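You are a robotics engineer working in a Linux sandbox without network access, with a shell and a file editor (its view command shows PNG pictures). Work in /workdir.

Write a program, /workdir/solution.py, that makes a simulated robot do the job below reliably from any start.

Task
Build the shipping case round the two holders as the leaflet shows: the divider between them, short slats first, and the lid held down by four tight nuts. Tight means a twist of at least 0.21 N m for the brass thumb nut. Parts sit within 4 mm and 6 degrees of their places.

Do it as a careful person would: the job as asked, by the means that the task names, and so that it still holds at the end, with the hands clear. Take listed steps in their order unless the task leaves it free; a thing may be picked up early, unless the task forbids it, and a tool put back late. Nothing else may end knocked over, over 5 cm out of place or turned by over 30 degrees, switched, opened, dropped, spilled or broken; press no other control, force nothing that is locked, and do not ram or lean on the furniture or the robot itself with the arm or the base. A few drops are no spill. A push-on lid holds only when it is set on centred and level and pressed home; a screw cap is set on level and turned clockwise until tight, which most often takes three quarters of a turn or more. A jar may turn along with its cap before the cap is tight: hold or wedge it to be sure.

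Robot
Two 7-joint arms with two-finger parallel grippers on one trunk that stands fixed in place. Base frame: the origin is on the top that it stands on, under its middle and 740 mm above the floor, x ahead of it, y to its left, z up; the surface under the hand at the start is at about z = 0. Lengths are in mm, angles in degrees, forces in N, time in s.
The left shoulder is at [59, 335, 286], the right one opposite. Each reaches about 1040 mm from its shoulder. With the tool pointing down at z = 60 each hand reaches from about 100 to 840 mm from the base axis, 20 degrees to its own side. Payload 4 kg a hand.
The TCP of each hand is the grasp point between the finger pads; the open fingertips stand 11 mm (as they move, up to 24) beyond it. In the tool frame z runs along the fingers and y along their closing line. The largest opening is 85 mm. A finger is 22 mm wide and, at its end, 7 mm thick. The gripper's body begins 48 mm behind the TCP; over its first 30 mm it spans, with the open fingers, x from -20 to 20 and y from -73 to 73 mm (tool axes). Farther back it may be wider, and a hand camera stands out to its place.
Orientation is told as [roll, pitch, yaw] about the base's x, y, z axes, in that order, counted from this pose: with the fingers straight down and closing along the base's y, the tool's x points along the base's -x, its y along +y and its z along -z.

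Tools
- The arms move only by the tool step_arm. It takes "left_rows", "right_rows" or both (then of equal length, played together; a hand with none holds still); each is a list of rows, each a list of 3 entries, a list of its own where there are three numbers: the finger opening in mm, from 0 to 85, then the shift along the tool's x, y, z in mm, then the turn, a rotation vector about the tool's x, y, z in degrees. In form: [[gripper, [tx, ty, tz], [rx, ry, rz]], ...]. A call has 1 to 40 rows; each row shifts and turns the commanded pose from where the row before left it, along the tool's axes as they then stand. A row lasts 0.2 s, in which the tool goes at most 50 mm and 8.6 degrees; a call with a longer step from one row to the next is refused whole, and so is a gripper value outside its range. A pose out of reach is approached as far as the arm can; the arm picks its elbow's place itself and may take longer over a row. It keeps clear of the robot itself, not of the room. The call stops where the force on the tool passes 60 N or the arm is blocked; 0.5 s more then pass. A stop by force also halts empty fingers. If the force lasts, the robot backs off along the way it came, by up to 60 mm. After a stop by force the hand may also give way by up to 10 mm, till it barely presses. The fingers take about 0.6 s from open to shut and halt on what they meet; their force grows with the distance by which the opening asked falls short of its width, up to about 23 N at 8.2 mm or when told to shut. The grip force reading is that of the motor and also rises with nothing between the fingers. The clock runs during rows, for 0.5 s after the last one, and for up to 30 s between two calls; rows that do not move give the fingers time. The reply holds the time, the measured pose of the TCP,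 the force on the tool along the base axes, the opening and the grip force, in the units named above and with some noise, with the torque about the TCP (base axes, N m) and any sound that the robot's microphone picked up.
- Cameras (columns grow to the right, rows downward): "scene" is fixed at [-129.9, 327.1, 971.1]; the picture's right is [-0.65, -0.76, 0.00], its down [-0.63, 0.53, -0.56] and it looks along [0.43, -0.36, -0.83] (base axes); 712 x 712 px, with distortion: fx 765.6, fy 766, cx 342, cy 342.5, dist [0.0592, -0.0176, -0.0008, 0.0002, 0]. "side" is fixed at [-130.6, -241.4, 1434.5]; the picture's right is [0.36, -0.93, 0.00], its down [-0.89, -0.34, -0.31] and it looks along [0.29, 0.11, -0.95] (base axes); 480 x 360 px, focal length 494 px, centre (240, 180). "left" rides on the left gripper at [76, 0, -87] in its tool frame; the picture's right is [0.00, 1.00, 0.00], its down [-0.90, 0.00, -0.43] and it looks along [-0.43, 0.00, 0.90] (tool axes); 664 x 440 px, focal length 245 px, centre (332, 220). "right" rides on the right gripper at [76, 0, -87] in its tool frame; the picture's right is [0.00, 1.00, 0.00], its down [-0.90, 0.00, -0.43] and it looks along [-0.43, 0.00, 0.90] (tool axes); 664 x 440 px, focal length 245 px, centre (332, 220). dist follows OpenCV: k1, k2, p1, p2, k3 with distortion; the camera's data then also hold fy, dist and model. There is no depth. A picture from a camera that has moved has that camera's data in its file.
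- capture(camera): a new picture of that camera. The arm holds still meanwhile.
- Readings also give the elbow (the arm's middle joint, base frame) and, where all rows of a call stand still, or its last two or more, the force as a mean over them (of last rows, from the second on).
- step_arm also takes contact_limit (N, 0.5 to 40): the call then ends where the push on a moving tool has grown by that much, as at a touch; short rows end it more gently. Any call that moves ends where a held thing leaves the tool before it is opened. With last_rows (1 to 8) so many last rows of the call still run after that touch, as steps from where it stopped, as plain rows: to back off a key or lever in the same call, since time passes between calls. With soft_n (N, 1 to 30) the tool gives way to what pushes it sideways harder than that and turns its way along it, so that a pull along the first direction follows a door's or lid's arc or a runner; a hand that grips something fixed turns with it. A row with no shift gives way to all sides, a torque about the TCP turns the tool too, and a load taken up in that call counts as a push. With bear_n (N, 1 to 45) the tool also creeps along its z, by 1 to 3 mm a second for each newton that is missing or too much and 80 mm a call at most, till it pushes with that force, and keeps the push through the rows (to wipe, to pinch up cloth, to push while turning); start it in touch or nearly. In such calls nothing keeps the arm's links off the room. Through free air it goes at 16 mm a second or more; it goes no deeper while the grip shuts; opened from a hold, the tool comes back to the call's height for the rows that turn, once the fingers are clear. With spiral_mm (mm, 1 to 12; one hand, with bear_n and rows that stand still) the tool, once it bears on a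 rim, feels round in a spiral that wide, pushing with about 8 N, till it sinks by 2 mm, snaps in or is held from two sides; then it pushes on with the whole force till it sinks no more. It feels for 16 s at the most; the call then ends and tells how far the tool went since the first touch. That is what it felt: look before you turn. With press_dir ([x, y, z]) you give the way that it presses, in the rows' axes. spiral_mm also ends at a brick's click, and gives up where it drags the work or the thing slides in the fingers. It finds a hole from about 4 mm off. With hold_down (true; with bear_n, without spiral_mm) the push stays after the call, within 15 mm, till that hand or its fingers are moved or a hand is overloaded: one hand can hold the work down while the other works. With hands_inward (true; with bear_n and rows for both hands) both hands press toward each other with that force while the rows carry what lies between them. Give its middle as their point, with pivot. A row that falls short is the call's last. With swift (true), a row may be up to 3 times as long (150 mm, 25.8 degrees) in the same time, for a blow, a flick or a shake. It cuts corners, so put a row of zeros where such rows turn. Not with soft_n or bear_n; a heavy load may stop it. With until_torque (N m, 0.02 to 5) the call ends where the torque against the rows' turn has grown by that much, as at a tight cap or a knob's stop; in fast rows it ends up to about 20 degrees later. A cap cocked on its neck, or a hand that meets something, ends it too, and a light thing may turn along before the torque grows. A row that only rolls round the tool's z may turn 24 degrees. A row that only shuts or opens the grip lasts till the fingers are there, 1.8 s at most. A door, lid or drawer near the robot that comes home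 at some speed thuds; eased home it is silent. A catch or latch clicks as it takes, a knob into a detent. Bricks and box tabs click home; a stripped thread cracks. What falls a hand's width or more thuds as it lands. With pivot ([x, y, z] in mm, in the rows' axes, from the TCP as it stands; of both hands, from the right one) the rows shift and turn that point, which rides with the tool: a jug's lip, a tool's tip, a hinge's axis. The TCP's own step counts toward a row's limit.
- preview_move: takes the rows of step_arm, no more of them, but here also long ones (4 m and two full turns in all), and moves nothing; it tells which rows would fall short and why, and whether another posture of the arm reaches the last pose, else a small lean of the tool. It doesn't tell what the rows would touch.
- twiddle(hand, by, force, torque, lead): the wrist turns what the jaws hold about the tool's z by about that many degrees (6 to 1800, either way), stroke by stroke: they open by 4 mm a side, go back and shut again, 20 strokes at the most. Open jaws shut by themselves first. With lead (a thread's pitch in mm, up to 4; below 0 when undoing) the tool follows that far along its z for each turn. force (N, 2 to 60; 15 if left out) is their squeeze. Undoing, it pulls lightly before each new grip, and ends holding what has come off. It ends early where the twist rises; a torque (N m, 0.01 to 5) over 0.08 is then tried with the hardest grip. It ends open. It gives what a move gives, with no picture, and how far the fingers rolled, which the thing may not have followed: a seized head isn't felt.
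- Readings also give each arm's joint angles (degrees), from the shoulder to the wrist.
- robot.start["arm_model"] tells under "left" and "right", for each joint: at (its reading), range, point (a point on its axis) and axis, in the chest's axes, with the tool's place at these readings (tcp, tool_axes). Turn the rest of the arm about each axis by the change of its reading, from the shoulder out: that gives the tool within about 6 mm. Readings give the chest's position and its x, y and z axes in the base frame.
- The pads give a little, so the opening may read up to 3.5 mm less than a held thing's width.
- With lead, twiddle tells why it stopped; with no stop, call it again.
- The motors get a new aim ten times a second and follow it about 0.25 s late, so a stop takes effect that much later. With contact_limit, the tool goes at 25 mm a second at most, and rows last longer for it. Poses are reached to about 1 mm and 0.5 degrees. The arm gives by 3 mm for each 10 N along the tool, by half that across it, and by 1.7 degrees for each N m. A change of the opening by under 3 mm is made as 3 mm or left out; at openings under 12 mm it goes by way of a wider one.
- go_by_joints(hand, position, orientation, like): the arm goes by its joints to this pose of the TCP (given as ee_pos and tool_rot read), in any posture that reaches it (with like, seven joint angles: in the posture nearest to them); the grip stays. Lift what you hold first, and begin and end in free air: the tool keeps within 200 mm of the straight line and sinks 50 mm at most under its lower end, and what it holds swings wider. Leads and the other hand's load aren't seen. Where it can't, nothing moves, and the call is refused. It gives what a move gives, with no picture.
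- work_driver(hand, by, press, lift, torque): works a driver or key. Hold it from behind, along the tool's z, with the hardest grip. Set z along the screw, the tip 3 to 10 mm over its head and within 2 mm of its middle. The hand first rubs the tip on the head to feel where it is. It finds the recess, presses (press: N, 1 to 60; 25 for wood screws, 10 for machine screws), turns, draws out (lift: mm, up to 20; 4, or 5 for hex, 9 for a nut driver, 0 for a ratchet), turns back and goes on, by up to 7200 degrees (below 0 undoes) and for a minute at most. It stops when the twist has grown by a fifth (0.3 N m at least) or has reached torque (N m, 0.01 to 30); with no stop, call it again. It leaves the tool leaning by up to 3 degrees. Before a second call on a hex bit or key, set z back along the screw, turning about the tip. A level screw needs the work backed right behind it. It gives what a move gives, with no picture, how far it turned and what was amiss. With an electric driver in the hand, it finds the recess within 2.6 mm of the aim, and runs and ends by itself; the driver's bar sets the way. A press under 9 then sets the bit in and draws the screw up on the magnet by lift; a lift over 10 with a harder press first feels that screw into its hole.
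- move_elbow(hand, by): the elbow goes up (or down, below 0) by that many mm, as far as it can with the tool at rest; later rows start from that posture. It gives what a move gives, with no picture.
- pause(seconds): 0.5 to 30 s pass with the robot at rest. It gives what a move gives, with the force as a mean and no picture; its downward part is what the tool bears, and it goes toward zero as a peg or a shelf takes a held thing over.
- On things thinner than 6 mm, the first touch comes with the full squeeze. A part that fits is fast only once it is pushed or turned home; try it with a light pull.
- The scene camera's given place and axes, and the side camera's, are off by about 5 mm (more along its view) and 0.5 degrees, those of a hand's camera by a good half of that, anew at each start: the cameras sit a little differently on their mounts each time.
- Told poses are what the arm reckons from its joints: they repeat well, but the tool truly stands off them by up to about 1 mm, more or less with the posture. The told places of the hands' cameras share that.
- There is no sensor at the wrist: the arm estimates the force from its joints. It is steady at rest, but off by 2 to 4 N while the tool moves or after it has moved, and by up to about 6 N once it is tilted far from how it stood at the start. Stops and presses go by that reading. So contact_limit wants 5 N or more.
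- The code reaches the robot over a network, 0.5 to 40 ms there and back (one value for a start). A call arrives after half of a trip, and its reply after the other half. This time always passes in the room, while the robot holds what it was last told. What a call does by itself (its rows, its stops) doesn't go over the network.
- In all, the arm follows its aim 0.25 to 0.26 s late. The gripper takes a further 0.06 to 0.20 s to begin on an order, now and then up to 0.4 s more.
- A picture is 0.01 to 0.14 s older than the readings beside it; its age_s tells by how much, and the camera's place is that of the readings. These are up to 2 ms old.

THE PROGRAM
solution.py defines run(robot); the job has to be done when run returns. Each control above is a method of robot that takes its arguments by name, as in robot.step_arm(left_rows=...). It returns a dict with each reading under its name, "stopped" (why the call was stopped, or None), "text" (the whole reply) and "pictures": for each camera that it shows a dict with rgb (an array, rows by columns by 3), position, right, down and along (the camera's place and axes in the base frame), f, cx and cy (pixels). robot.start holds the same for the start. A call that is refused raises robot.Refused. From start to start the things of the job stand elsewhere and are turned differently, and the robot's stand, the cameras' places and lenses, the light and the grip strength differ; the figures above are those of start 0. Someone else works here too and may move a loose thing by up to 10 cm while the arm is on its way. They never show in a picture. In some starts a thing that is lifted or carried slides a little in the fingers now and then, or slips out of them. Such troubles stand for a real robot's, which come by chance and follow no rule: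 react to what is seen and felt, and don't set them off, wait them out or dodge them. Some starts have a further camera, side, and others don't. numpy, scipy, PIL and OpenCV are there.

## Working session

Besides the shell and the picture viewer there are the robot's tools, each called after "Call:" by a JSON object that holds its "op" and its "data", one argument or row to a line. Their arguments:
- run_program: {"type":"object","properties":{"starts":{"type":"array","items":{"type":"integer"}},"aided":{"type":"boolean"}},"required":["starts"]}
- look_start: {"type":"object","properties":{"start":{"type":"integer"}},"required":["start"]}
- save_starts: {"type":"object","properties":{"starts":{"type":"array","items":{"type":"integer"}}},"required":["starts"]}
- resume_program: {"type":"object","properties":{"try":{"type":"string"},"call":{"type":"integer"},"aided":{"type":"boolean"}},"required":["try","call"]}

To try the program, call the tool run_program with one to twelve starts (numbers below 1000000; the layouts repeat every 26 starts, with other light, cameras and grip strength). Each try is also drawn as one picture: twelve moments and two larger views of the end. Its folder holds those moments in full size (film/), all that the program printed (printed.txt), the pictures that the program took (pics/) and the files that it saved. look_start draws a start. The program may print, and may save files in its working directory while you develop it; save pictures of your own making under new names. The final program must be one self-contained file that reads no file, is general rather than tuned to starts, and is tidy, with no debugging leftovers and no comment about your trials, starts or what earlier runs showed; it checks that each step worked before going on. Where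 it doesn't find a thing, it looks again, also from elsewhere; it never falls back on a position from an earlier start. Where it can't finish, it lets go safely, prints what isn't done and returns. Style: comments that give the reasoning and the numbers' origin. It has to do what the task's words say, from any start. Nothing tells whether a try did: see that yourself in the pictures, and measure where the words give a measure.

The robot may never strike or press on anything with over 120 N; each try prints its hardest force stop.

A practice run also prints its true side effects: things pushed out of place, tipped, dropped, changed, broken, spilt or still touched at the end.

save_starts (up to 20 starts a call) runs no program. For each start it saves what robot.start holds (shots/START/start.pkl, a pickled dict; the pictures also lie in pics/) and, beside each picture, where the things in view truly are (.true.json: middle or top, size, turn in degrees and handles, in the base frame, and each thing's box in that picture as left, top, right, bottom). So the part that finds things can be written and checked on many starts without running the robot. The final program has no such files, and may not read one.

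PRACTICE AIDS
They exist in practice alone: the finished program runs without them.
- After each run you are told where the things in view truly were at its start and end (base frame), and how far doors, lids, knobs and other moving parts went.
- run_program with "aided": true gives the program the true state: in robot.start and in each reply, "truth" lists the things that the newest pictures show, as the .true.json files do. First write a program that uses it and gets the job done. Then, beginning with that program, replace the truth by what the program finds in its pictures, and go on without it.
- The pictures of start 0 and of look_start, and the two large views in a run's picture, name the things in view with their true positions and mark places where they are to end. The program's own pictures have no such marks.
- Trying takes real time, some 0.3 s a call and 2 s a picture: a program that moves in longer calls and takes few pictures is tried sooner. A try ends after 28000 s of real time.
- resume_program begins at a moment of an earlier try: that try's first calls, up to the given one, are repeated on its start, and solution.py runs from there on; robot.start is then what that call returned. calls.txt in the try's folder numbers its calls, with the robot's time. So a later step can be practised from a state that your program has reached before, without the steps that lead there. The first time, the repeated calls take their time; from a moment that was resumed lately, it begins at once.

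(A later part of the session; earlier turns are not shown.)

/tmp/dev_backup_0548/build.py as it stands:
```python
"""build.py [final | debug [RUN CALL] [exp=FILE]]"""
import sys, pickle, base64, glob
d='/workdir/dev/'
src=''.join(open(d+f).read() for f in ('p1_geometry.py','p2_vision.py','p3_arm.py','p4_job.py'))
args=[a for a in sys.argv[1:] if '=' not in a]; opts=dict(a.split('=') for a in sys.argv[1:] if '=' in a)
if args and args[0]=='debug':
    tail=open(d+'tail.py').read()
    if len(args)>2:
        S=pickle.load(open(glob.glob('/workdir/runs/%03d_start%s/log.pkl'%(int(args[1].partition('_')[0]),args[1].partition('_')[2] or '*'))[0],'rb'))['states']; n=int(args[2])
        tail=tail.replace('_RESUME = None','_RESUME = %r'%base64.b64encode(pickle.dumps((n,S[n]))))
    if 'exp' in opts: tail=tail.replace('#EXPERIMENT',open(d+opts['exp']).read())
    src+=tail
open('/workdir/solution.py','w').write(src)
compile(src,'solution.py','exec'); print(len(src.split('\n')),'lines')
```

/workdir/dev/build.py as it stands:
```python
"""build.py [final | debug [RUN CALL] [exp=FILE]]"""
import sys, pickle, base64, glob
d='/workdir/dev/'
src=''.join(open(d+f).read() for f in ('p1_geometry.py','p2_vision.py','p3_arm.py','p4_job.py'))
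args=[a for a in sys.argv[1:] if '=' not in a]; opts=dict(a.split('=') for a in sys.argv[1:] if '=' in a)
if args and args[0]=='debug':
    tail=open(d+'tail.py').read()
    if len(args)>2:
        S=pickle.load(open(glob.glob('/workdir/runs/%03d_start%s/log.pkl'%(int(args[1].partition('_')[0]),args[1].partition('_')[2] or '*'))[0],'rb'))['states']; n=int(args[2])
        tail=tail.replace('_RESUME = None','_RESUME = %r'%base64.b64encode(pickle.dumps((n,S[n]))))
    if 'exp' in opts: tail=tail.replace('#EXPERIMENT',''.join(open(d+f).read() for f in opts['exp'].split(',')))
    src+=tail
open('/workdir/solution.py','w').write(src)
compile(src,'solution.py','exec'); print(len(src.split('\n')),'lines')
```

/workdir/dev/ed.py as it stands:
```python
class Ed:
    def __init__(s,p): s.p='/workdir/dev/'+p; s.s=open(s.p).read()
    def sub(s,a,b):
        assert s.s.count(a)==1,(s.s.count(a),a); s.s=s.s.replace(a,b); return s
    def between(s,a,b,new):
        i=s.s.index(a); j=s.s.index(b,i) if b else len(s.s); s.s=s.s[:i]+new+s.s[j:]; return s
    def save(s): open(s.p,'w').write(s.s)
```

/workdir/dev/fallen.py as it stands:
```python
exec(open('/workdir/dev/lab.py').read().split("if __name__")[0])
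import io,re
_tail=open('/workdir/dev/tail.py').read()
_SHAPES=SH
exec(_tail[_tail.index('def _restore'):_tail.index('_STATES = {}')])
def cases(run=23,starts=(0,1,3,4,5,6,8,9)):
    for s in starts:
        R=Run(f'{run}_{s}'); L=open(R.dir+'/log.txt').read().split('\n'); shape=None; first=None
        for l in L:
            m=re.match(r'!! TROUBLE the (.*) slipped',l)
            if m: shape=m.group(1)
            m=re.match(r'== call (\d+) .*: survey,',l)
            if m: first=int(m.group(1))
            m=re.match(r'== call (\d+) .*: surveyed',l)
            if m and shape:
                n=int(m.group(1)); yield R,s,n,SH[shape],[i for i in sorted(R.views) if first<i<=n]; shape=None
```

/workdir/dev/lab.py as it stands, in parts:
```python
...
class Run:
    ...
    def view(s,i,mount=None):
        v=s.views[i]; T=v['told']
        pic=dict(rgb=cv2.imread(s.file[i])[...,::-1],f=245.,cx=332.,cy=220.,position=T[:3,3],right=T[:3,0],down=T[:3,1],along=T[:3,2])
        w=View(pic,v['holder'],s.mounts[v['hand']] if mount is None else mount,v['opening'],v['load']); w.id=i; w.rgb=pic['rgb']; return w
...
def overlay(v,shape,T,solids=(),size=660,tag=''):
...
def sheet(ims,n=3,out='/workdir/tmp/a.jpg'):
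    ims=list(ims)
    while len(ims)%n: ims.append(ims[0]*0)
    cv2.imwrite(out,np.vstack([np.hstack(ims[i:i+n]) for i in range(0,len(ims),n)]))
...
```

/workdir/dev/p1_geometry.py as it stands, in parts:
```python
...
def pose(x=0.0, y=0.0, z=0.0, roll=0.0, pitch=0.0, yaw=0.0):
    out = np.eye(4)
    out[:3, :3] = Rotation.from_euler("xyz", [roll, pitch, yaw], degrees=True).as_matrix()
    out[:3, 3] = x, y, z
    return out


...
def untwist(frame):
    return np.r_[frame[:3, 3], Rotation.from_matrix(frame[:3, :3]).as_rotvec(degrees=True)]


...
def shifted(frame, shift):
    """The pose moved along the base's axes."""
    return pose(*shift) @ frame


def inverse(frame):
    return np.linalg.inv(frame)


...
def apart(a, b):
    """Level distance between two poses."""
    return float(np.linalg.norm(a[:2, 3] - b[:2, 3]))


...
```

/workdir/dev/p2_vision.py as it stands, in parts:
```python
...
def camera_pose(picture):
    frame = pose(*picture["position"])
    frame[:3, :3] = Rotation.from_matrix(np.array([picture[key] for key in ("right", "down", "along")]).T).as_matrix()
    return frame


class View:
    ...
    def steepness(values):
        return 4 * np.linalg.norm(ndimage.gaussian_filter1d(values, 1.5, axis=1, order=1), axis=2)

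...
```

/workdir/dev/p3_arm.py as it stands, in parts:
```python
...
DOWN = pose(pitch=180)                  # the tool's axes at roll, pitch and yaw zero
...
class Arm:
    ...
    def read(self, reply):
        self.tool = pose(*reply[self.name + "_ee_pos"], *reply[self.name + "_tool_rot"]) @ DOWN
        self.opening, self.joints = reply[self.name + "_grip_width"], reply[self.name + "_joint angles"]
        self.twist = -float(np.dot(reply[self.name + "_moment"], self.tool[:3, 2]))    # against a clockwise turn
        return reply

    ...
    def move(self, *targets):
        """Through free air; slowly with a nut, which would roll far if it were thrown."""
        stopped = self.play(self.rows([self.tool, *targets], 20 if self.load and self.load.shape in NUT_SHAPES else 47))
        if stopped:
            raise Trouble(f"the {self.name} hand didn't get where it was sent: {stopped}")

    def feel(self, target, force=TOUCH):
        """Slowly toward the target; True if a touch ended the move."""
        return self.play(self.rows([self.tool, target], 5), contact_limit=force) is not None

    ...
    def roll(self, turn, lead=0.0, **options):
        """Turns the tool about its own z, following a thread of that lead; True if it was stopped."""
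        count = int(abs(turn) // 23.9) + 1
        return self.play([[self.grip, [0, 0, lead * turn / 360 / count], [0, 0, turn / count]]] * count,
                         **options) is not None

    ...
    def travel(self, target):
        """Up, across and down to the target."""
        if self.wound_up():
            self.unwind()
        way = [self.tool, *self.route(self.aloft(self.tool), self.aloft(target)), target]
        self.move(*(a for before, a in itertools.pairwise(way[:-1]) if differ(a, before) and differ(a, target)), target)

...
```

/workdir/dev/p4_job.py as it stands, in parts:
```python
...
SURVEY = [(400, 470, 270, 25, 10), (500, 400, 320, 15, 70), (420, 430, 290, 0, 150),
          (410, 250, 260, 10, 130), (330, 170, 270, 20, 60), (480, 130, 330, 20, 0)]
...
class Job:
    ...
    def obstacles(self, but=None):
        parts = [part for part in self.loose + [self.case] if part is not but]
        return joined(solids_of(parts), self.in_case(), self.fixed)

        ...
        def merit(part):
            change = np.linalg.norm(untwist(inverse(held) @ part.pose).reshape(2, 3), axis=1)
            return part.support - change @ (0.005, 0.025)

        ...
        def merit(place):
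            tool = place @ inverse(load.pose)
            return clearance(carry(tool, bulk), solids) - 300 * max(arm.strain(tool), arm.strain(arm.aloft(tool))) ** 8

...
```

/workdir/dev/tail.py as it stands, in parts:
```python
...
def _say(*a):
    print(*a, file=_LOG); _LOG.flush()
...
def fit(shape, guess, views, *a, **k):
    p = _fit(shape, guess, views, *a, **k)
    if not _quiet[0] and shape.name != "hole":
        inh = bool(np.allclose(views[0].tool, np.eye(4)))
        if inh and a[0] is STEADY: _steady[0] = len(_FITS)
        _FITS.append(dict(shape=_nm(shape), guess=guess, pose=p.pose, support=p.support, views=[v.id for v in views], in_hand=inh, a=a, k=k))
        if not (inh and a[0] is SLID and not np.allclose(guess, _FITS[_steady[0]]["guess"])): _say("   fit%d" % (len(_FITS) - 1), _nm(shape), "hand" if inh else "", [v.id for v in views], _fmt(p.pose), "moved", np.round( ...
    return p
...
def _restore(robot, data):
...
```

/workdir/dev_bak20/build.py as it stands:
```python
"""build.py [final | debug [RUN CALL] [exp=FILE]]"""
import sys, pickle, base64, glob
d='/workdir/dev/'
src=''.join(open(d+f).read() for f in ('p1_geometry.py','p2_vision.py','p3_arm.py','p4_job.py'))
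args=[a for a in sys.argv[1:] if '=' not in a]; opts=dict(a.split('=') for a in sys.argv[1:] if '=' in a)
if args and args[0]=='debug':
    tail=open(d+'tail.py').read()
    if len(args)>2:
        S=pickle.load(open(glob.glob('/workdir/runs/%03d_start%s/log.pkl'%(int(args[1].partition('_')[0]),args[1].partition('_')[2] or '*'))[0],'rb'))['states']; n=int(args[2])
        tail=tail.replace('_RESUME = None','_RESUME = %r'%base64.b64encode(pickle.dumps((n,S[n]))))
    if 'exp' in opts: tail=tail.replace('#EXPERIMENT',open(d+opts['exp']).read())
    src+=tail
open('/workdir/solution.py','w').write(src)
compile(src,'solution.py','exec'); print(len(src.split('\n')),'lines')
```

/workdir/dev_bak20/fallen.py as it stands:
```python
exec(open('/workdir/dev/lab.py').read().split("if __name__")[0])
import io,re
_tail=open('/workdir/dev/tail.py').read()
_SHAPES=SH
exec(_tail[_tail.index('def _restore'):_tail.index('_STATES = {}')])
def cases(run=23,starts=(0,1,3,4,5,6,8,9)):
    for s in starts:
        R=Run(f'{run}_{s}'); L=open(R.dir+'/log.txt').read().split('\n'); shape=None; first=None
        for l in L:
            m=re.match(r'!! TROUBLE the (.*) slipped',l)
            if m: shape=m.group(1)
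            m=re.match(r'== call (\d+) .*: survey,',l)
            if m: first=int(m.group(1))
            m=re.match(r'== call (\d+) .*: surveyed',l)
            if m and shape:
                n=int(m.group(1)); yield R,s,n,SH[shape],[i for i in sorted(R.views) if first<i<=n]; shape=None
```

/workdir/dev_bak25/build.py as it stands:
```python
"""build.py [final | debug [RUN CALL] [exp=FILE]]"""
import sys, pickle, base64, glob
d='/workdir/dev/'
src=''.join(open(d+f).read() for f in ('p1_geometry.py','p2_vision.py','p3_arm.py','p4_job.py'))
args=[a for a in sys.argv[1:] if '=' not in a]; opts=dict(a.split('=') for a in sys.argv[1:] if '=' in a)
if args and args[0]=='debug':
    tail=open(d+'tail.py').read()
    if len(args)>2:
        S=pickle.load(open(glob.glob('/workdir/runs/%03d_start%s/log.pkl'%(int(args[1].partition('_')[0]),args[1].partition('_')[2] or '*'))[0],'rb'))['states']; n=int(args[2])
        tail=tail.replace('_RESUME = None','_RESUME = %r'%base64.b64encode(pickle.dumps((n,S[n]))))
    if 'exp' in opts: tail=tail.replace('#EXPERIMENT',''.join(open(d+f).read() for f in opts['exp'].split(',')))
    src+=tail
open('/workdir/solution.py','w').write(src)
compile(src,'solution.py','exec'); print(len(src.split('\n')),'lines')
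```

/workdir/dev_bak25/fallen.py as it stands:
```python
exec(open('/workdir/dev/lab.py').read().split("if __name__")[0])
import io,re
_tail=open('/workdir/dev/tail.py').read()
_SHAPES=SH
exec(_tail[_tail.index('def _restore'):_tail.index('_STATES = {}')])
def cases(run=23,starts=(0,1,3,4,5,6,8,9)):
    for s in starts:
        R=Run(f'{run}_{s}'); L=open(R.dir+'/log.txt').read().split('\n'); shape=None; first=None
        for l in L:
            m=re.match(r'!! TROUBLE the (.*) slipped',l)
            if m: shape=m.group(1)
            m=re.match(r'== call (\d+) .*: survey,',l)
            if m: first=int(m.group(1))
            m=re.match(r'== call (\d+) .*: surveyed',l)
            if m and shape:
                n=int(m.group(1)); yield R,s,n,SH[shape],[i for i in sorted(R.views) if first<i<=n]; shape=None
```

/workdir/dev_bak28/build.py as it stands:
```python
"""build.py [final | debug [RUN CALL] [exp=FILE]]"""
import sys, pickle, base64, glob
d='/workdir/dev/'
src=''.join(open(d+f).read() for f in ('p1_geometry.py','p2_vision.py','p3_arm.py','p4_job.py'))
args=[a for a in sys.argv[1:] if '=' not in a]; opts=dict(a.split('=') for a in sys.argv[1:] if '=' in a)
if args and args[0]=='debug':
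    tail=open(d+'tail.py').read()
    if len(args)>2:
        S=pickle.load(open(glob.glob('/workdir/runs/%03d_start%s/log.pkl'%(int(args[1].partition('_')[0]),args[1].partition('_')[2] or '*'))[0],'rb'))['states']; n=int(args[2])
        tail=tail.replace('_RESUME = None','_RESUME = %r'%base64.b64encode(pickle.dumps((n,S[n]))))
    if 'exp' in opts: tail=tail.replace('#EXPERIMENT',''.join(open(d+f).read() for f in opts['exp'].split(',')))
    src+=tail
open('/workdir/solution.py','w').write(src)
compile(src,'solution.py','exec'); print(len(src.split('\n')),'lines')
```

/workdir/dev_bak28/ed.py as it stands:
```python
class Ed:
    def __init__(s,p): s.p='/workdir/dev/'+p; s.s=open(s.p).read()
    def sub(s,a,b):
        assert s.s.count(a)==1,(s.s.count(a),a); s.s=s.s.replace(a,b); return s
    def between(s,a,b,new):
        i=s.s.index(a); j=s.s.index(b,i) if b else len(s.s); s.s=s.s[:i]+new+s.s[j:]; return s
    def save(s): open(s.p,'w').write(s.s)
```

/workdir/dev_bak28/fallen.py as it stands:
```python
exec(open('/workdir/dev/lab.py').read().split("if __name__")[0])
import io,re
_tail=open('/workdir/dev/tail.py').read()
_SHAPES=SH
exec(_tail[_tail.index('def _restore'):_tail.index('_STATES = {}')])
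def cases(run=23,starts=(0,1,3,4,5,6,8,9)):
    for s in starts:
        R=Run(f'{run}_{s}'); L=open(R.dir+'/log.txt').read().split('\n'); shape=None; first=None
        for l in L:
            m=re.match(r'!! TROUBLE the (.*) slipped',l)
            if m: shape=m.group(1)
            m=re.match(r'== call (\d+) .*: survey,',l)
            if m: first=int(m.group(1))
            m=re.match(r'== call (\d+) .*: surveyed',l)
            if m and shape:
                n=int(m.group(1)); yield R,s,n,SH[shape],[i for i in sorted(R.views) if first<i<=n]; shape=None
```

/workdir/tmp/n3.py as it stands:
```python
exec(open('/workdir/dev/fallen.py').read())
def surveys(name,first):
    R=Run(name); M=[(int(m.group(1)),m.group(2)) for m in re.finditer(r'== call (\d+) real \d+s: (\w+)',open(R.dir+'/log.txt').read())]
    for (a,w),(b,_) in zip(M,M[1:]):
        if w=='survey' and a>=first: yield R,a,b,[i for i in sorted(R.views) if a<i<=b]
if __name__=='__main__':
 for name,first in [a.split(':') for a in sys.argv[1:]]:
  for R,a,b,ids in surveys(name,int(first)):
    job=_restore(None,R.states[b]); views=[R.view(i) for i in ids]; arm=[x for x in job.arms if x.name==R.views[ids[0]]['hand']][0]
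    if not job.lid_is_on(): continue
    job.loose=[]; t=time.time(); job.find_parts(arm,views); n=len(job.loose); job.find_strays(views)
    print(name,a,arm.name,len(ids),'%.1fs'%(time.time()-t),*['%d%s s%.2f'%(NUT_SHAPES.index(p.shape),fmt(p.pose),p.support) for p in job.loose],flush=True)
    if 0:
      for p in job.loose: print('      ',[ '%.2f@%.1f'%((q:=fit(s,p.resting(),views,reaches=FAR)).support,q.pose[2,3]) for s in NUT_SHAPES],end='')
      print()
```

```bash
cd /workdir && cat > tmp/e1.py <<'E'
exec(open('/workdir/dev/ed.py').read())
e=Ed('p2_vision.py')
e.between('''    # The lens blurs light, not grey levels''','''

LYING =''','''    # The lens blurs light, not grey levels: only with the gamma undone is the step's middle where
    # the edge is. A side that is too bright for the camera spreads, by 0.15 pixels for each clipped colour.
    slope_of_light = steepness((profile / 255) ** 2.2) * (np.abs(ticks - ticks[best, None]) <= 1.75)
    weight = np.maximum(slope_of_light - 0.6 * slope_of_light.max(1, keepdims=True), 0) + 1e-12
    clipped = (profile > 250).sum(2)
    spread = 0.15 * (clipped[rows, best + 8] - clipped[rows, best - 8])
    return (weight * ticks).sum(1) / weight.sum(1) + spread, slope[rows, best] * (merit[rows, best] > 0)
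''').save()
E
python3 tmp/e1.py; grep -E "TROUBLE|== call.*survey|detect (long|short)" runs/029_start39/log.txt | head -24 | cut -c1-420; python3 dev/lab.py 29_39 v 16 22 26 2 8 12
```

```text
== call 0 real 0s: survey, 20 steps left, next divider
   detect short slat 0.8s (210.8 -230.9 0.2 | 0.1 -0.1 165.4)s0.91 (248.1 -298.5 -0.0 | 0.1 -0.1 175.4)s0.91 (232.5 -343.9 0.3 | 0.0 0.0 177.8)s0.90 (199.2 -400.9 0.4 | -0.1 -0.0 3.1)s0.88 (237.8 -449.8 0.0 | 0.1 0.0 1.5)s0.81 (239.2 -524.4 1.7 | 0.0 0.0 18.1)s0.78
   detect long slat 0.9s
== call 13 real 44s: survey, 20 steps left, next divider
   detect short slat 1.5s
   detect long slat 1.1s (289.9 332.0 -0.3 | -0.0 0.3 180.0)s0.90 (269.0 389.2 -0.7 | 0.0 0.2 175.6)s0.89 (267.0 117.9 -0.2 | -0.3 0.2 178.1)s0.89 (296.5 271.3 -0.0 | 0.0 0.2 178.3)s0.79 (285.0 176.0 -0.4 | 0.1 -0.1 6.6)s0.77 (299.4 223.1 -0.0 | 0.0 -0.2 0.1)s0.72
!! TROUBLE the long slat slipped out of the fingers
== call 166 real 378s: survey, 14 steps left, next long slat
   detect short slat 0.8s
   detect long slat 1.0s (289.7 329.8 0.7 | 0.1 -0.0 178.9)s0.87 (296.5 271.1 0.5 | -0.2 -0.1 178.3)s0.83 (285.1 176.1 0.6 | 0.2 0.1 6.6)s0.81 (269.3 388.5 0.7 | -0.1 -0.0 175.8)s0.81 (299.4 223.0 0.5 | 0.2 0.1 0.1)s0.77
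!! TROUBLE the short slat isn't where it was
== call 220 real 531s: survey, 13 steps left, next short slat
   detect short slat 0.3s (210.4 -230.5 -0.1 | 0.1 -0.1 165.4)s0.77 (198.7 -400.8 -0.4 | -0.0 0.0 3.2)s0.70
   detect long slat 0.4s
!! TROUBLE the short slat isn't where it was
== call 260 real 628s: survey, 12 steps left, next short slat
   detect short slat 0.3s (198.4 -400.8 -0.8 | 0.0 0.1 3.1)s0.98 (210.7 -230.2 -0.3 | 0.0 -0.0 165.3)s0.92 (237.5 -524.8 -0.3 | -0.0 -0.1 18.0)s0.91
   detect long slat 0.4s
== call 451 real 1009s: survey, 4 steps left, next nut
== call 464 real 1035s: survey, 4 steps left, next nut
!! TROUBLE the case wasn't found
== call 477 real 1062s: survey, 4 steps left, next nut
!! TROUBLE the nut slipped out of the fingers
== call 502 real 1126s: survey, 4 steps left, next nutTraceback (most recent call last):
  File "/workdir/dev/lab.py", line 46, in <module>
    im=cv2.imread(R.file[i]); cv2.putText(im,str(i),(5,25),0,.8,(0,0,255),2); ims.append(im)
                  ~~~~~~^^^
KeyError: 2
```

View /workdir/tmp/a.jpg

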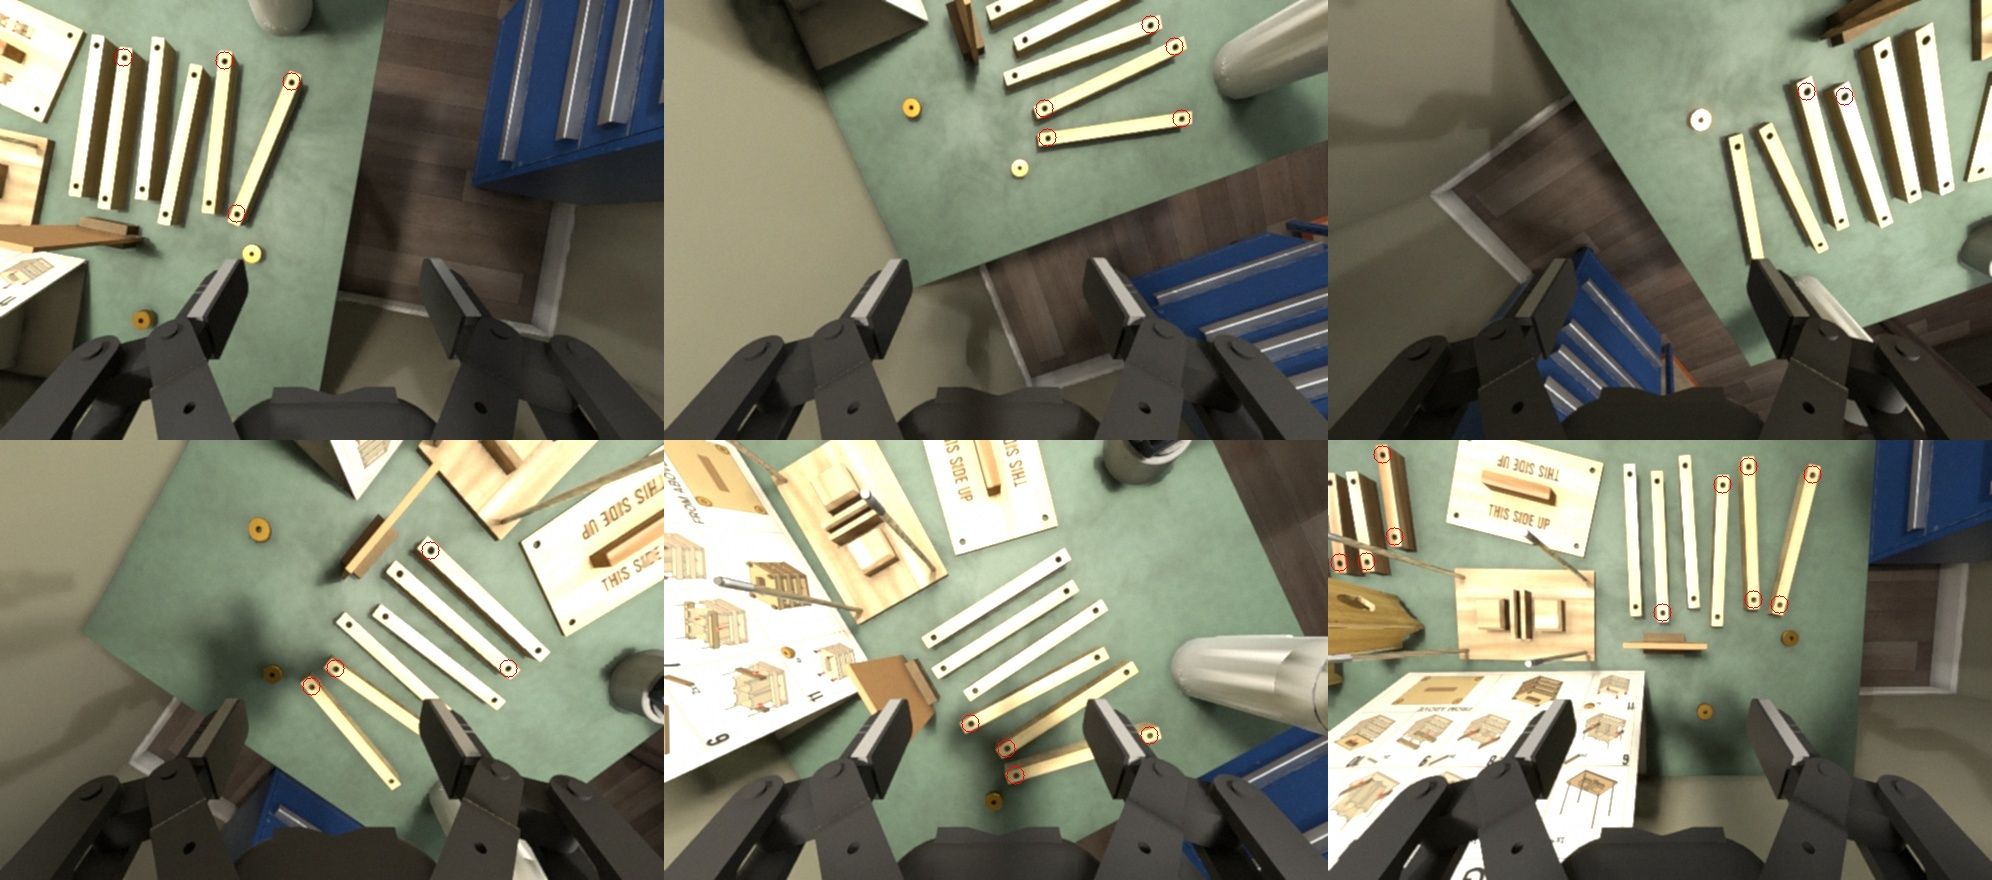

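```bash
cd /workdir && dev/lg 29_39 "isn't where it was" 9 0; cat > tmp/h4.py <<'E'
exec(open('/workdir/tmp/n3.py').read().split("if __name__")[0])
name,first=sys.argv[1].split(':')
R,a,b,ids=next(surveys(name,int(first)))
job=_restore(None,R.states[b]); views=[R.view(i) for i in ids]
x,y=map(float,sys.argv[2].split(','))
p=min(job.loose,key=lambda p:apart(p.pose,pose(x,y))); sol=job.obstacles(but=p)
q=fit(p.shape,p.pose,views,solids=sol); print(fmt(q.pose),q.support)
for v in views: r=fit(p.shape,q.pose,[v],(2,2,.01,.01,.01,1),sol); print(v.id,untwist(inverse(q.pose)@r.pose).round(1),round(r.support,2))
sheet([overlay(v,p.shape,q.pose,sol,600) for v in views[:6]])
E
python3 tmp/h4.py 29_39:13 299,223
```

```text
   fit173 long slat  [214] (341.4 -58.6 39.5 | 0.3 -0.1 90.0) moved [-0.6, -0.9, -0.7, 0.0, 0.1, 0.1] s0.89
== call 214 real 520s: put_in, 13 steps left, next short slat
   plan 0.2s cost 1.4 right short slat  (210.8 -230.9 0.2 | 0.1 -0.1 165.4) tool (216.8 -232.4 29.9 | -0.1 27.1 -14.7) w18 o38 
#215 t344.6 left {17} [421.3, 500.2, 296.9] [-0.2, 0.1, 39.7] F [0.4, 0.7, -0.2] w 26.0 g0 q [-74, 33, -80, 91, 33, 83, 132]  
#216 t347.9 right {14} [217.3, -232.2, 243.7] [0.2, 27.0, -14.6] F [1.6, 0.5, 1.5] w 38.0 g0 q [-50, 38, -94, 118, 14, 79, 111]  
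   fit174 short slat  [217] (210.3 -229.9 -0.7 | 0.0 -0.0 165.2) moved [0.7, -0.8, -0.7, 0.0, -0.0, -0.2] s1.00
#218 t349.5 right {5} [216.4, -231.0, 71.3] [0.2, 27.4, -14.5] F [0.9, 1.7, 0.7] w 38.0 g0 q [-32, 53, -66, 132, 37, 50, 103]  
   fit175 short slat  [219] (212.8 -230.0 -0.8 | -0.0 0.0 165.2) moved [-2.4, -0.6, -0.8, -0.0, 0.0, 0.0] s0.93
   fit176 short slat  [217, 219] (211.8 -229.8 -1.3 | -0.0 0.0 165.2) moved [1.0, 0.1, -1.3, -0.0, 0.0, -0.0] s0.30
!! TROUBLE the short slat isn't where it was
--
#254 t409.9 right {1} [411.2, 43.0, 243.8] [0.0, 19.5, -0.2] F [0.4, 2.2, 0.1] w 26.0 g0 q [15, 56, -68, 58, 33, 99, 111]  
   fit196 short slat  [255] (403.8 43.4 64.8 | -0.0 0.2 0.9) moved [-1.5, 0.2, -0.3, -0.0, -0.0, 1.0] s0.74
== call 255 real 621s: put_in, 12 steps left, next short slat
   plan 0.1s cost 1.5 right short slat  (210.4 -230.5 -0.1 | 0.1 -0.1 165.4) tool (216.5 -232.0 29.6 | -0.1 27.1 -14.6) w18 o38 
#256 t412.6 right {10} [216.2, -232.1, 243.2] [-0.1, 26.7, -14.7] F [0.3, 2.4, 1.5] w 38.0 g0 q [-49, 40, -96, 118, 15, 79, 108]  
   fit197 short slat  [257] (209.6 -230.6 -0.5 | -0.0 -0.0 165.2) moved [0.8, 0.3, -0.5, -0.0, -0.0, -0.2] s0.98
#258 t414.4 right {5} [214.5, -231.6, 71.4] [0.0, 27.6, -14.4] F [0.4, 1.9, -0.4] w 38.0 g0 q [-32, 54, -68, 132, 38, 52, 101]  
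   fit198 short slat  [259] (212.1 -230.4 -0.8 | 0.0 0.0 165.1) moved [-2.4, -0.8, -0.8, 0.0, 0.0, -0.1] s1.00
   fit199 short slat  [257, 259] (212.0 -230.5 -0.6 | -0.0 0.0 165.2) moved [0.1, 0.2, -0.6, -0.0, 0.0, 0.1] s0.55
!! TROUBLE the short slat isn't where it was
(299.4 223.1 -0.0 | 0.0 -0.2 0.1) 0.7189349112426036
16 [-0.5  0.5  0.   0.   0.  -0.1] 0.82
18 [ 0.3 -1.7  0.   0.   0.   0.3] 0.88
20 [-0.2 -0.3 -0.   0.   0.   0. ] 0.82
22 [ 0.1 -0.1 -0.   0.   0.   0.1] 1.0
24 [ 0.3  0.2 -0.  -0.   0.  -0. ] 0.99
26 [-0.  -0.1  0.  -0.   0.   0. ] 1.0
```

View /workdir/tmp/a.jpg

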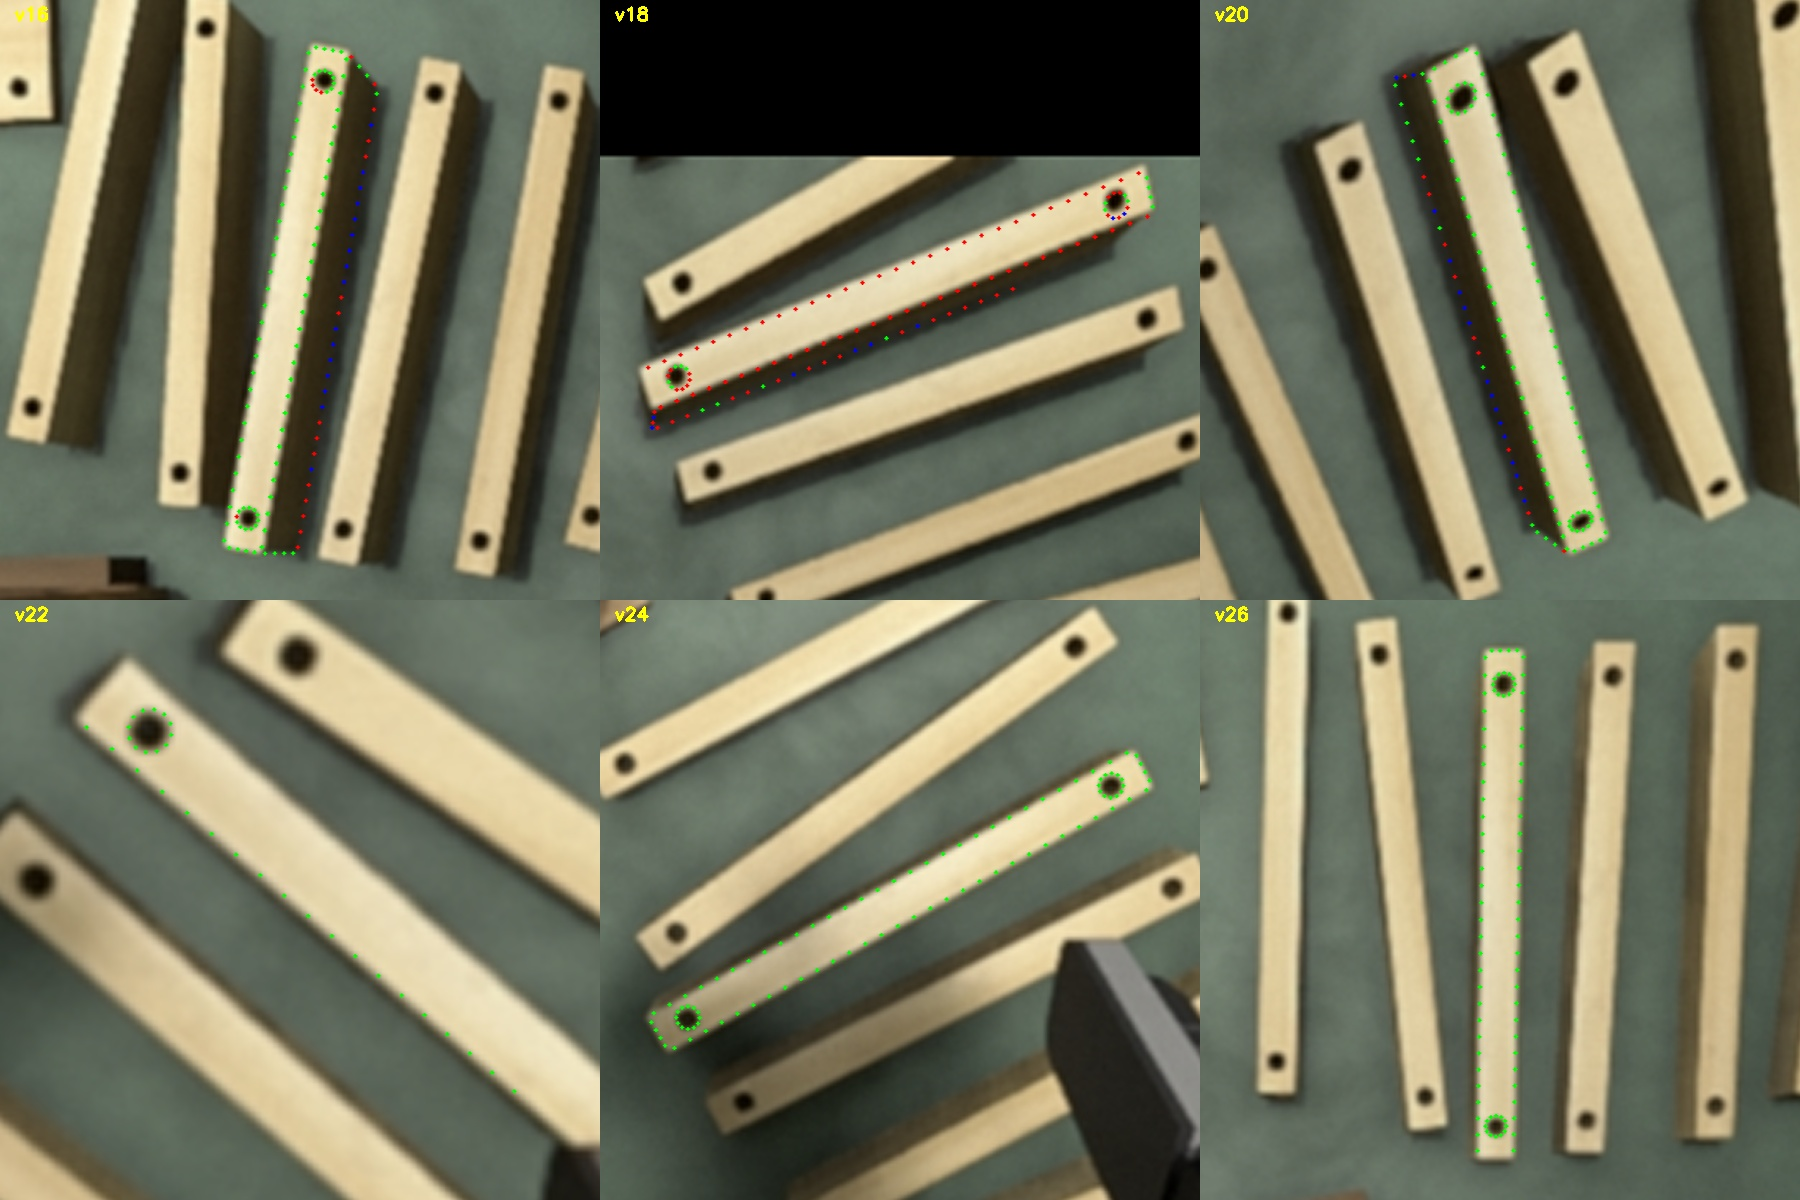

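```bash
cd /workdir && grep calibrate runs/029_start39/log.txt runs/032_start39/log.txt; ls runs/029_start39/pics | head -8; cat runs/029_start39/pics/$(ls runs/029_start39/pics | grep json | sed -n 8p); for d in runs/029_start*; do python3 - $d <<'E'
import json,glob,sys,numpy as np
a=[json.load(open(f)) for f in glob.glob(sys.argv[1]+'/pics/*.json') if 'true' not in f]
print(sys.argv[1],np.percentile([x['age_s'] for x in a if 'age_s' in x],[0,50,100]) if any('age_s' in x for x in a) else None)
E
done; sed -n 1,14p runs/029_start39/calls.txt | cut -c1-200; grep -A14 -m1 "== call 13" runs/029_start39/log.txt | cut -c1-200
```

```text
runs/029_start39/log.txt:   calibrate [ 0.75  0.36  1.59  0.37 -0.1  -0.14] 66
runs/029_start39/log.txt:   calibrate [ 2.65  2.95 -0.38 -0.42 -0.71 -0.28] 63
runs/032_start39/log.txt:   calibrate [ 2.33  0.54  2.13  0.42 -0.37  0.09] 67
000_left.json
000_left.png
000_right.json
000_right.png
000_scene.json
000_scene.png
000_side.json
000_side.png
{"position": [447.2, -205.7, 358.5], "right": [0.7666, -0.6421, -0.0009], "down": [-0.618, -0.7382, 0.2705], "along": [-0.1743, -0.2068, -0.9627], "f": 245.0, "cx": 332.0, "cy": 220.0, "age_s": 0.108}runs/029_start27 [0.023  0.0405 0.061 ]
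runs/029_start31 [0.018 0.038 0.115]
runs/029_start37 [0.018 0.035 0.106]
runs/029_start39 [0.105 0.124 0.14 ]
runs/029_start41 [0.019 0.038 0.057]
runs/029_start42 [0.09  0.109 0.125]
runs/029_start43 [0.071 0.09  0.106]
runs/029_start44 [0.019 0.036 0.053]
1 2.8 s step_arm
2 5.5 s step_arm
3 5.5 s capture
4 7.8 s step_arm
5 7.9 s capture
6 11.2 s step_arm
7 11.2 s capture
8 12.9 s step_arm
9 12.9 s capture
10 17.1 s step_arm
11 17.1 s capture
12 20.2 s step_arm
13 20.2 s capture
14 32.9 s step_arm
== call 13 real 44s: survey, 20 steps left, next divider
#14 t32.9 r11.5 step_arm right {'right_rows': 10} [419.1, -500.9, 300.0] [0.1, -0.3, -40.4] F [-0.4, 2.3, 0.3] M [-0.28, 0.14, -0.25] w 85.1 g0 q [-56, 17, -40, 92, 11, 75, 154]  
#15 t34.6 r2.5 step_arm left {'left_rows': 6} [400.9, 470.3, 269.6] [0.0, 25.4, 9.9] F [0.6, 1.6, -0.3] M [-0.37, -0.12, -0.12] w 85.1 g0 q [-42, 34, -39, 80, 18, 99, 172]  
#17 t37.0 r2.0 step_arm left {'left_rows': 9} [499.6, 400.3, 321.0] [0.0, 15.0, 70.2] F [0.3, -0.6, -1.8] M [-0.2, 0.08, -0.05] w 85.1 g0 q [-34, 28, -28, 73, -1, 89, 118]  
#19 t40.3 r3.7 step_arm left {'left_rows': 14} [419.6, 430.0, 289.0] [0.0, 0.1, 149.8] F [1.0, 2.6, 1.0] M [-0.54, -0.05, -0.24] w 85.1 g0 q [-23, 11, -9, 98, 2, 71, 44]  
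#21 t42.0 r2.0 step_arm left {'left_rows': 5} [409.7, 249.3, 260.2] [-0.1, 9.7, 130.0] F [1.3, 1.5, -1.1] M [-0.53, -0.04, -0.02] w 85.1 g0 q [-11, 6, -20, 111, -5, 56, 44]  
#23 t46.2 r3.9 step_arm left {'left_rows': 18} [331.2, 170.4, 269.8] [-0.3, 20.2, 60.3] F [0.7, 0.6, -1.4] M [-0.18, -0.05, -0.29] w 85.1 g0 q [-28, 11, -46, 109, -13, 68, 108]  
#25 t49.5 r2.8 step_arm left {'left_rows': 13} [480.1, 128.8, 329.7] [0.1, 20.0, -0.4] F [-1.3, 1.7, -0.7] M [-0.43, -0.2, -0.21] w 85.1 g0 q [1, 44, -50, 53, 19, 110, 138]  
   calibrate [ 2.65  2.95 -0.38 -0.42 -0.71 -0.28] 63
   case (405.6 -59.8 0.2 | -0.1 0.1 0.2) s0.72
   detect holder 0.3s
   detect divider 0.2s (457.6 127.9 6.5 | -0.1 0.0 101.7)s0.82
   detect lid 0.1s (177.7 -51.9 -0.5 | -0.1 0.2 102.0)s0.92
   detect short slat 1.5s
   detect long slat 1.1s (289.9 332.0 -0.3 | -0.0 0.3 180.0)s0.90 (269.0 389.2 -0.7 | 0.0 0.2 175.6)s0.89 (267.0 117.9 -0.2 | -0.3 0.2 178.1)s0.89 (296.5 271.3 -0.0 | 0.0 0.2 178.3)s0.79 (285.0 176.0 
```

```bash
cd /workdir && cat > dev/e9.py <<'E'
def experiment(job):
    arm = job.arms[1]; r = arm.robot._r
    def series(tag):
        T = [arm.tool]; ts = []
        for dt in (0, .1, .1, .1, .2, .4):
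            time.sleep(dt); o = r.capture(camera="left"); arm.read(o); T.append(arm.tool); ts.append(o["time"])
        _say(tag, ts, *[np.round(untwist(inverse(T[-1]) @ t), 1).tolist() for t in T[:-1]], o["pictures"]["left"].get("age_s"), list(o["pictures"]["left"]))
    for x, y, z, pitch, yaw in SURVEY[:4]:
        arm.travel(pose(x, y, z, 0, pitch, yaw) @ DOWN); series("survey")
    arm.move(shifted(arm.tool, 100 * Z)); series("up")
    arm.move(shifted(arm.tool, -140 * Z)); series("down")
    arm.feel(shifted(arm.tool, 30 * Z)); series("feel")
    arm.roll(180); series("roll")
E
python3 dev/build.py debug exp=e9.py
```

```text
1907 lines
```

Call:
{"op": "run_program", "data": {
  "starts": [39]
}}

```text
start 39: the program ran to its end; ended at 3 s after 2 calls; force stops 0; side effects: none; picture: runs/034_start39/film.png
truly, at the start (base frame, mm): case floor middle [405.0, -60.0, 99.0], turned -90.0 degrees; short slat middle [211.0, -230.0, 14.0], turned -15.0 degrees; short slat middle [248.0, -298.0, 14.0], turned -5.0 degrees; long slat middle [267.0, 118.0, 14.0], turned -2.0 degrees; long slat middle [286.0, 176.0, 14.0], turned 6.0 degrees; short slat middle [232.0, -343.0, 14.0], turned -2.0 degrees; short slat middle [199.0, -400.0, 14.0], turned 3.0 degrees; long slat middle [300.0, 223.0, 14.0], turned 0.0 degrees; long slat middle [297.0, 271.0, 14.0], turned -2.0 degrees; short slat middle [237.0, -449.0, 14.0], turned 1.0 degrees; short slat middle [237.0, -525.0, 14.0], turned 18.0 degrees; long slat middle [291.0, 332.0, 14.0], turned 0.0 degrees; long slat middle [270.0, 389.0, 14.0], turned -4.0 degrees; waxed holder middle [415.0, -250.0, 79.0], turned -74.0 degrees; waxed holder middle [498.0, -388.0, 79.0], turned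 -76.0 degrees; card divider middle [457.0, 127.0, 76.0], turned -79.0 degrees
truly, at the end (base frame, mm): case floor middle [405.0, -60.0, 99.0], turned -90.0 degrees; short slat middle [211.0, -230.0, 14.0], turned -15.0 degrees; short slat middle [248.0, -298.0, 14.0], turned -5.0 degrees; long slat middle [267.0, 118.0, 14.0], turned -2.0 degrees; long slat middle [286.0, 176.0, 14.0], turned 6.0 degrees; short slat middle [232.0, -343.0, 14.0], turned -2.0 degrees; short slat middle [199.0, -400.0, 14.0], turned 3.0 degrees; long slat middle [300.0, 223.0, 14.0], turned 0.0 degrees; long slat middle [297.0, 271.0, 14.0], turned -2.0 degrees; short slat middle [237.0, -449.0, 14.0], turned 1.0 degrees; short slat middle [237.0, -525.0, 14.0], turned 18.0 degrees; long slat middle [291.0, 332.0, 14.0], turned 0.0 degrees; long slat middle [270.0, 389.0, 14.0], turned -4.0 degrees; waxed holder middle [415.0, -250.0, 79.0], turned -74.0 degrees; waxed holder middle [498.0, -388.0, 79.0], turned -76.0 degrees; card divider middle [457.0, 127.0, 76.0], turned -79.0 degrees
Traceback (most recent call last):
  File "solution.py", line 1900, in run
    experiment(job)
    ~~~~~~~~~~^^^^^
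  File "solution.py", line 1887, in experiment
    arm.travel(pose(x, y, z, 0, pitch, yaw) @ DOWN); series("survey")
                                                     ~~~~~~^^^^^^^^^^
  File "solution.py", line 1884, in series
    time.sleep(dt); o = r.capture(camera="left"); arm.read(o); T.append(arm.tool); ts.append(o["time"])
                                                  ~~~~~~~~^^^
  File "solution.py", line 827, in read
    self.tool = pose(*reply[self.name + "_ee_pos"], *reply[self.name + "_tool_rot"]) @ DOWN
                      ~~~~~^^^^^^^^^^^^^^^^^^^^^^^
KeyError: 'left_ee_pos'
end: real 4 s, robot 3 s, 1 calls, 24 steps left
```

```bash
cd /workdir && cat > dev/e9.py <<'E'
def experiment(job):
    arm = job.arms[1]; r = arm.robot._r
    def series(tag):
        T = [arm.tool]; ts = []
        for dt in (0, .1, .1, .1, .2, .4):
            time.sleep(dt); o = r.capture(camera="left"); T.append(camera_pose(o["pictures"]["left"]) @ inverse(arm.holder)); ts.append(o.get("time"))
        _say(tag, ts, *[np.round(untwist(inverse(T[-1]) @ t), 1).tolist() for t in T[:-1]], o["pictures"]["left"].get("age_s"), list(o["pictures"]["left"]), list(o))
    for x, y, z, pitch, yaw in SURVEY[:4]:
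        arm.travel(pose(x, y, z, 0, pitch, yaw) @ DOWN); series("survey")
    arm.move(shifted(arm.tool, 100 * Z)); series("up")
    arm.move(shifted(arm.tool, -140 * Z)); series("down")
    arm.feel(shifted(arm.tool, 30 * Z)); series("feel")
    arm.roll(180); series("roll")
E
python3 dev/build.py debug exp=e9.py
```

```text
1907 lines
```

Call:
{"op": "run_program", "data": {
  "starts": [39]
}}

```text
start 39: the program ran to its end; ended at 26 s after 56 calls; force stops 0; side effects: none; picture: runs/035_start39/film.png
truly, at the start (base frame, mm): case floor middle [405.0, -60.0, 99.0], turned -90.0 degrees; short slat middle [211.0, -230.0, 14.0], turned -15.0 degrees; short slat middle [248.0, -298.0, 14.0], turned -5.0 degrees; long slat middle [267.0, 118.0, 14.0], turned -2.0 degrees; long slat middle [286.0, 176.0, 14.0], turned 6.0 degrees; short slat middle [232.0, -343.0, 14.0], turned -2.0 degrees; short slat middle [199.0, -400.0, 14.0], turned 3.0 degrees; long slat middle [300.0, 223.0, 14.0], turned 0.0 degrees; long slat middle [297.0, 271.0, 14.0], turned -2.0 degrees; short slat middle [237.0, -449.0, 14.0], turned 1.0 degrees; short slat middle [237.0, -525.0, 14.0], turned 18.0 degrees; long slat middle [291.0, 332.0, 14.0], turned 0.0 degrees; long slat middle [270.0, 389.0, 14.0], turned -4.0 degrees; waxed holder middle [415.0, -250.0, 79.0], turned -74.0 degrees; waxed holder middle [498.0, -388.0, 79.0], turned -76.0 degrees; card divider middle [457.0, 127.0, 76.0], turned -79.0 degrees
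truly, at the end (base frame, mm): case floor middle [405.0, -60.0, 99.0], turned -90.0 degrees; short slat middle [211.0, -230.0, 14.0], turned -15.0 degrees; short slat middle [248.0, -298.0, 14.0], turned -5.0 degrees; long slat middle [267.0, 118.0, 14.0], turned -2.0 degrees; long slat middle [286.0, 176.0, 14.0], turned 6.0 degrees; short slat middle [232.0, -343.0, 14.0], turned -2.0 degrees; short slat middle [199.0, -400.0, 14.0], turned 3.0 degrees; long slat middle [300.0, 223.0, 14.0], turned 0.0 degrees; long slat middle [297.0, 271.0, 14.0], turned -2.0 degrees; short slat middle [237.0, -449.0, 14.0], turned 1.0 degrees; short slat middle [237.0, -525.0, 14.0], turned 18.0 degrees; long slat middle [291.0, 332.0, 14.0], turned 0.0 degrees; long slat middle [270.0, 389.0, 14.0], turned -4.0 degrees; waxed holder middle [415.0, -250.0, 79.0], turned -74.0 degrees; waxed holder middle [498.0, -388.0, 79.0], turned -76.0 degrees; card divider middle [457.0, 127.0, 76.0], turned -79.0 degrees
end: real 48 s, robot 25 s, 8 calls, 24 steps left
```

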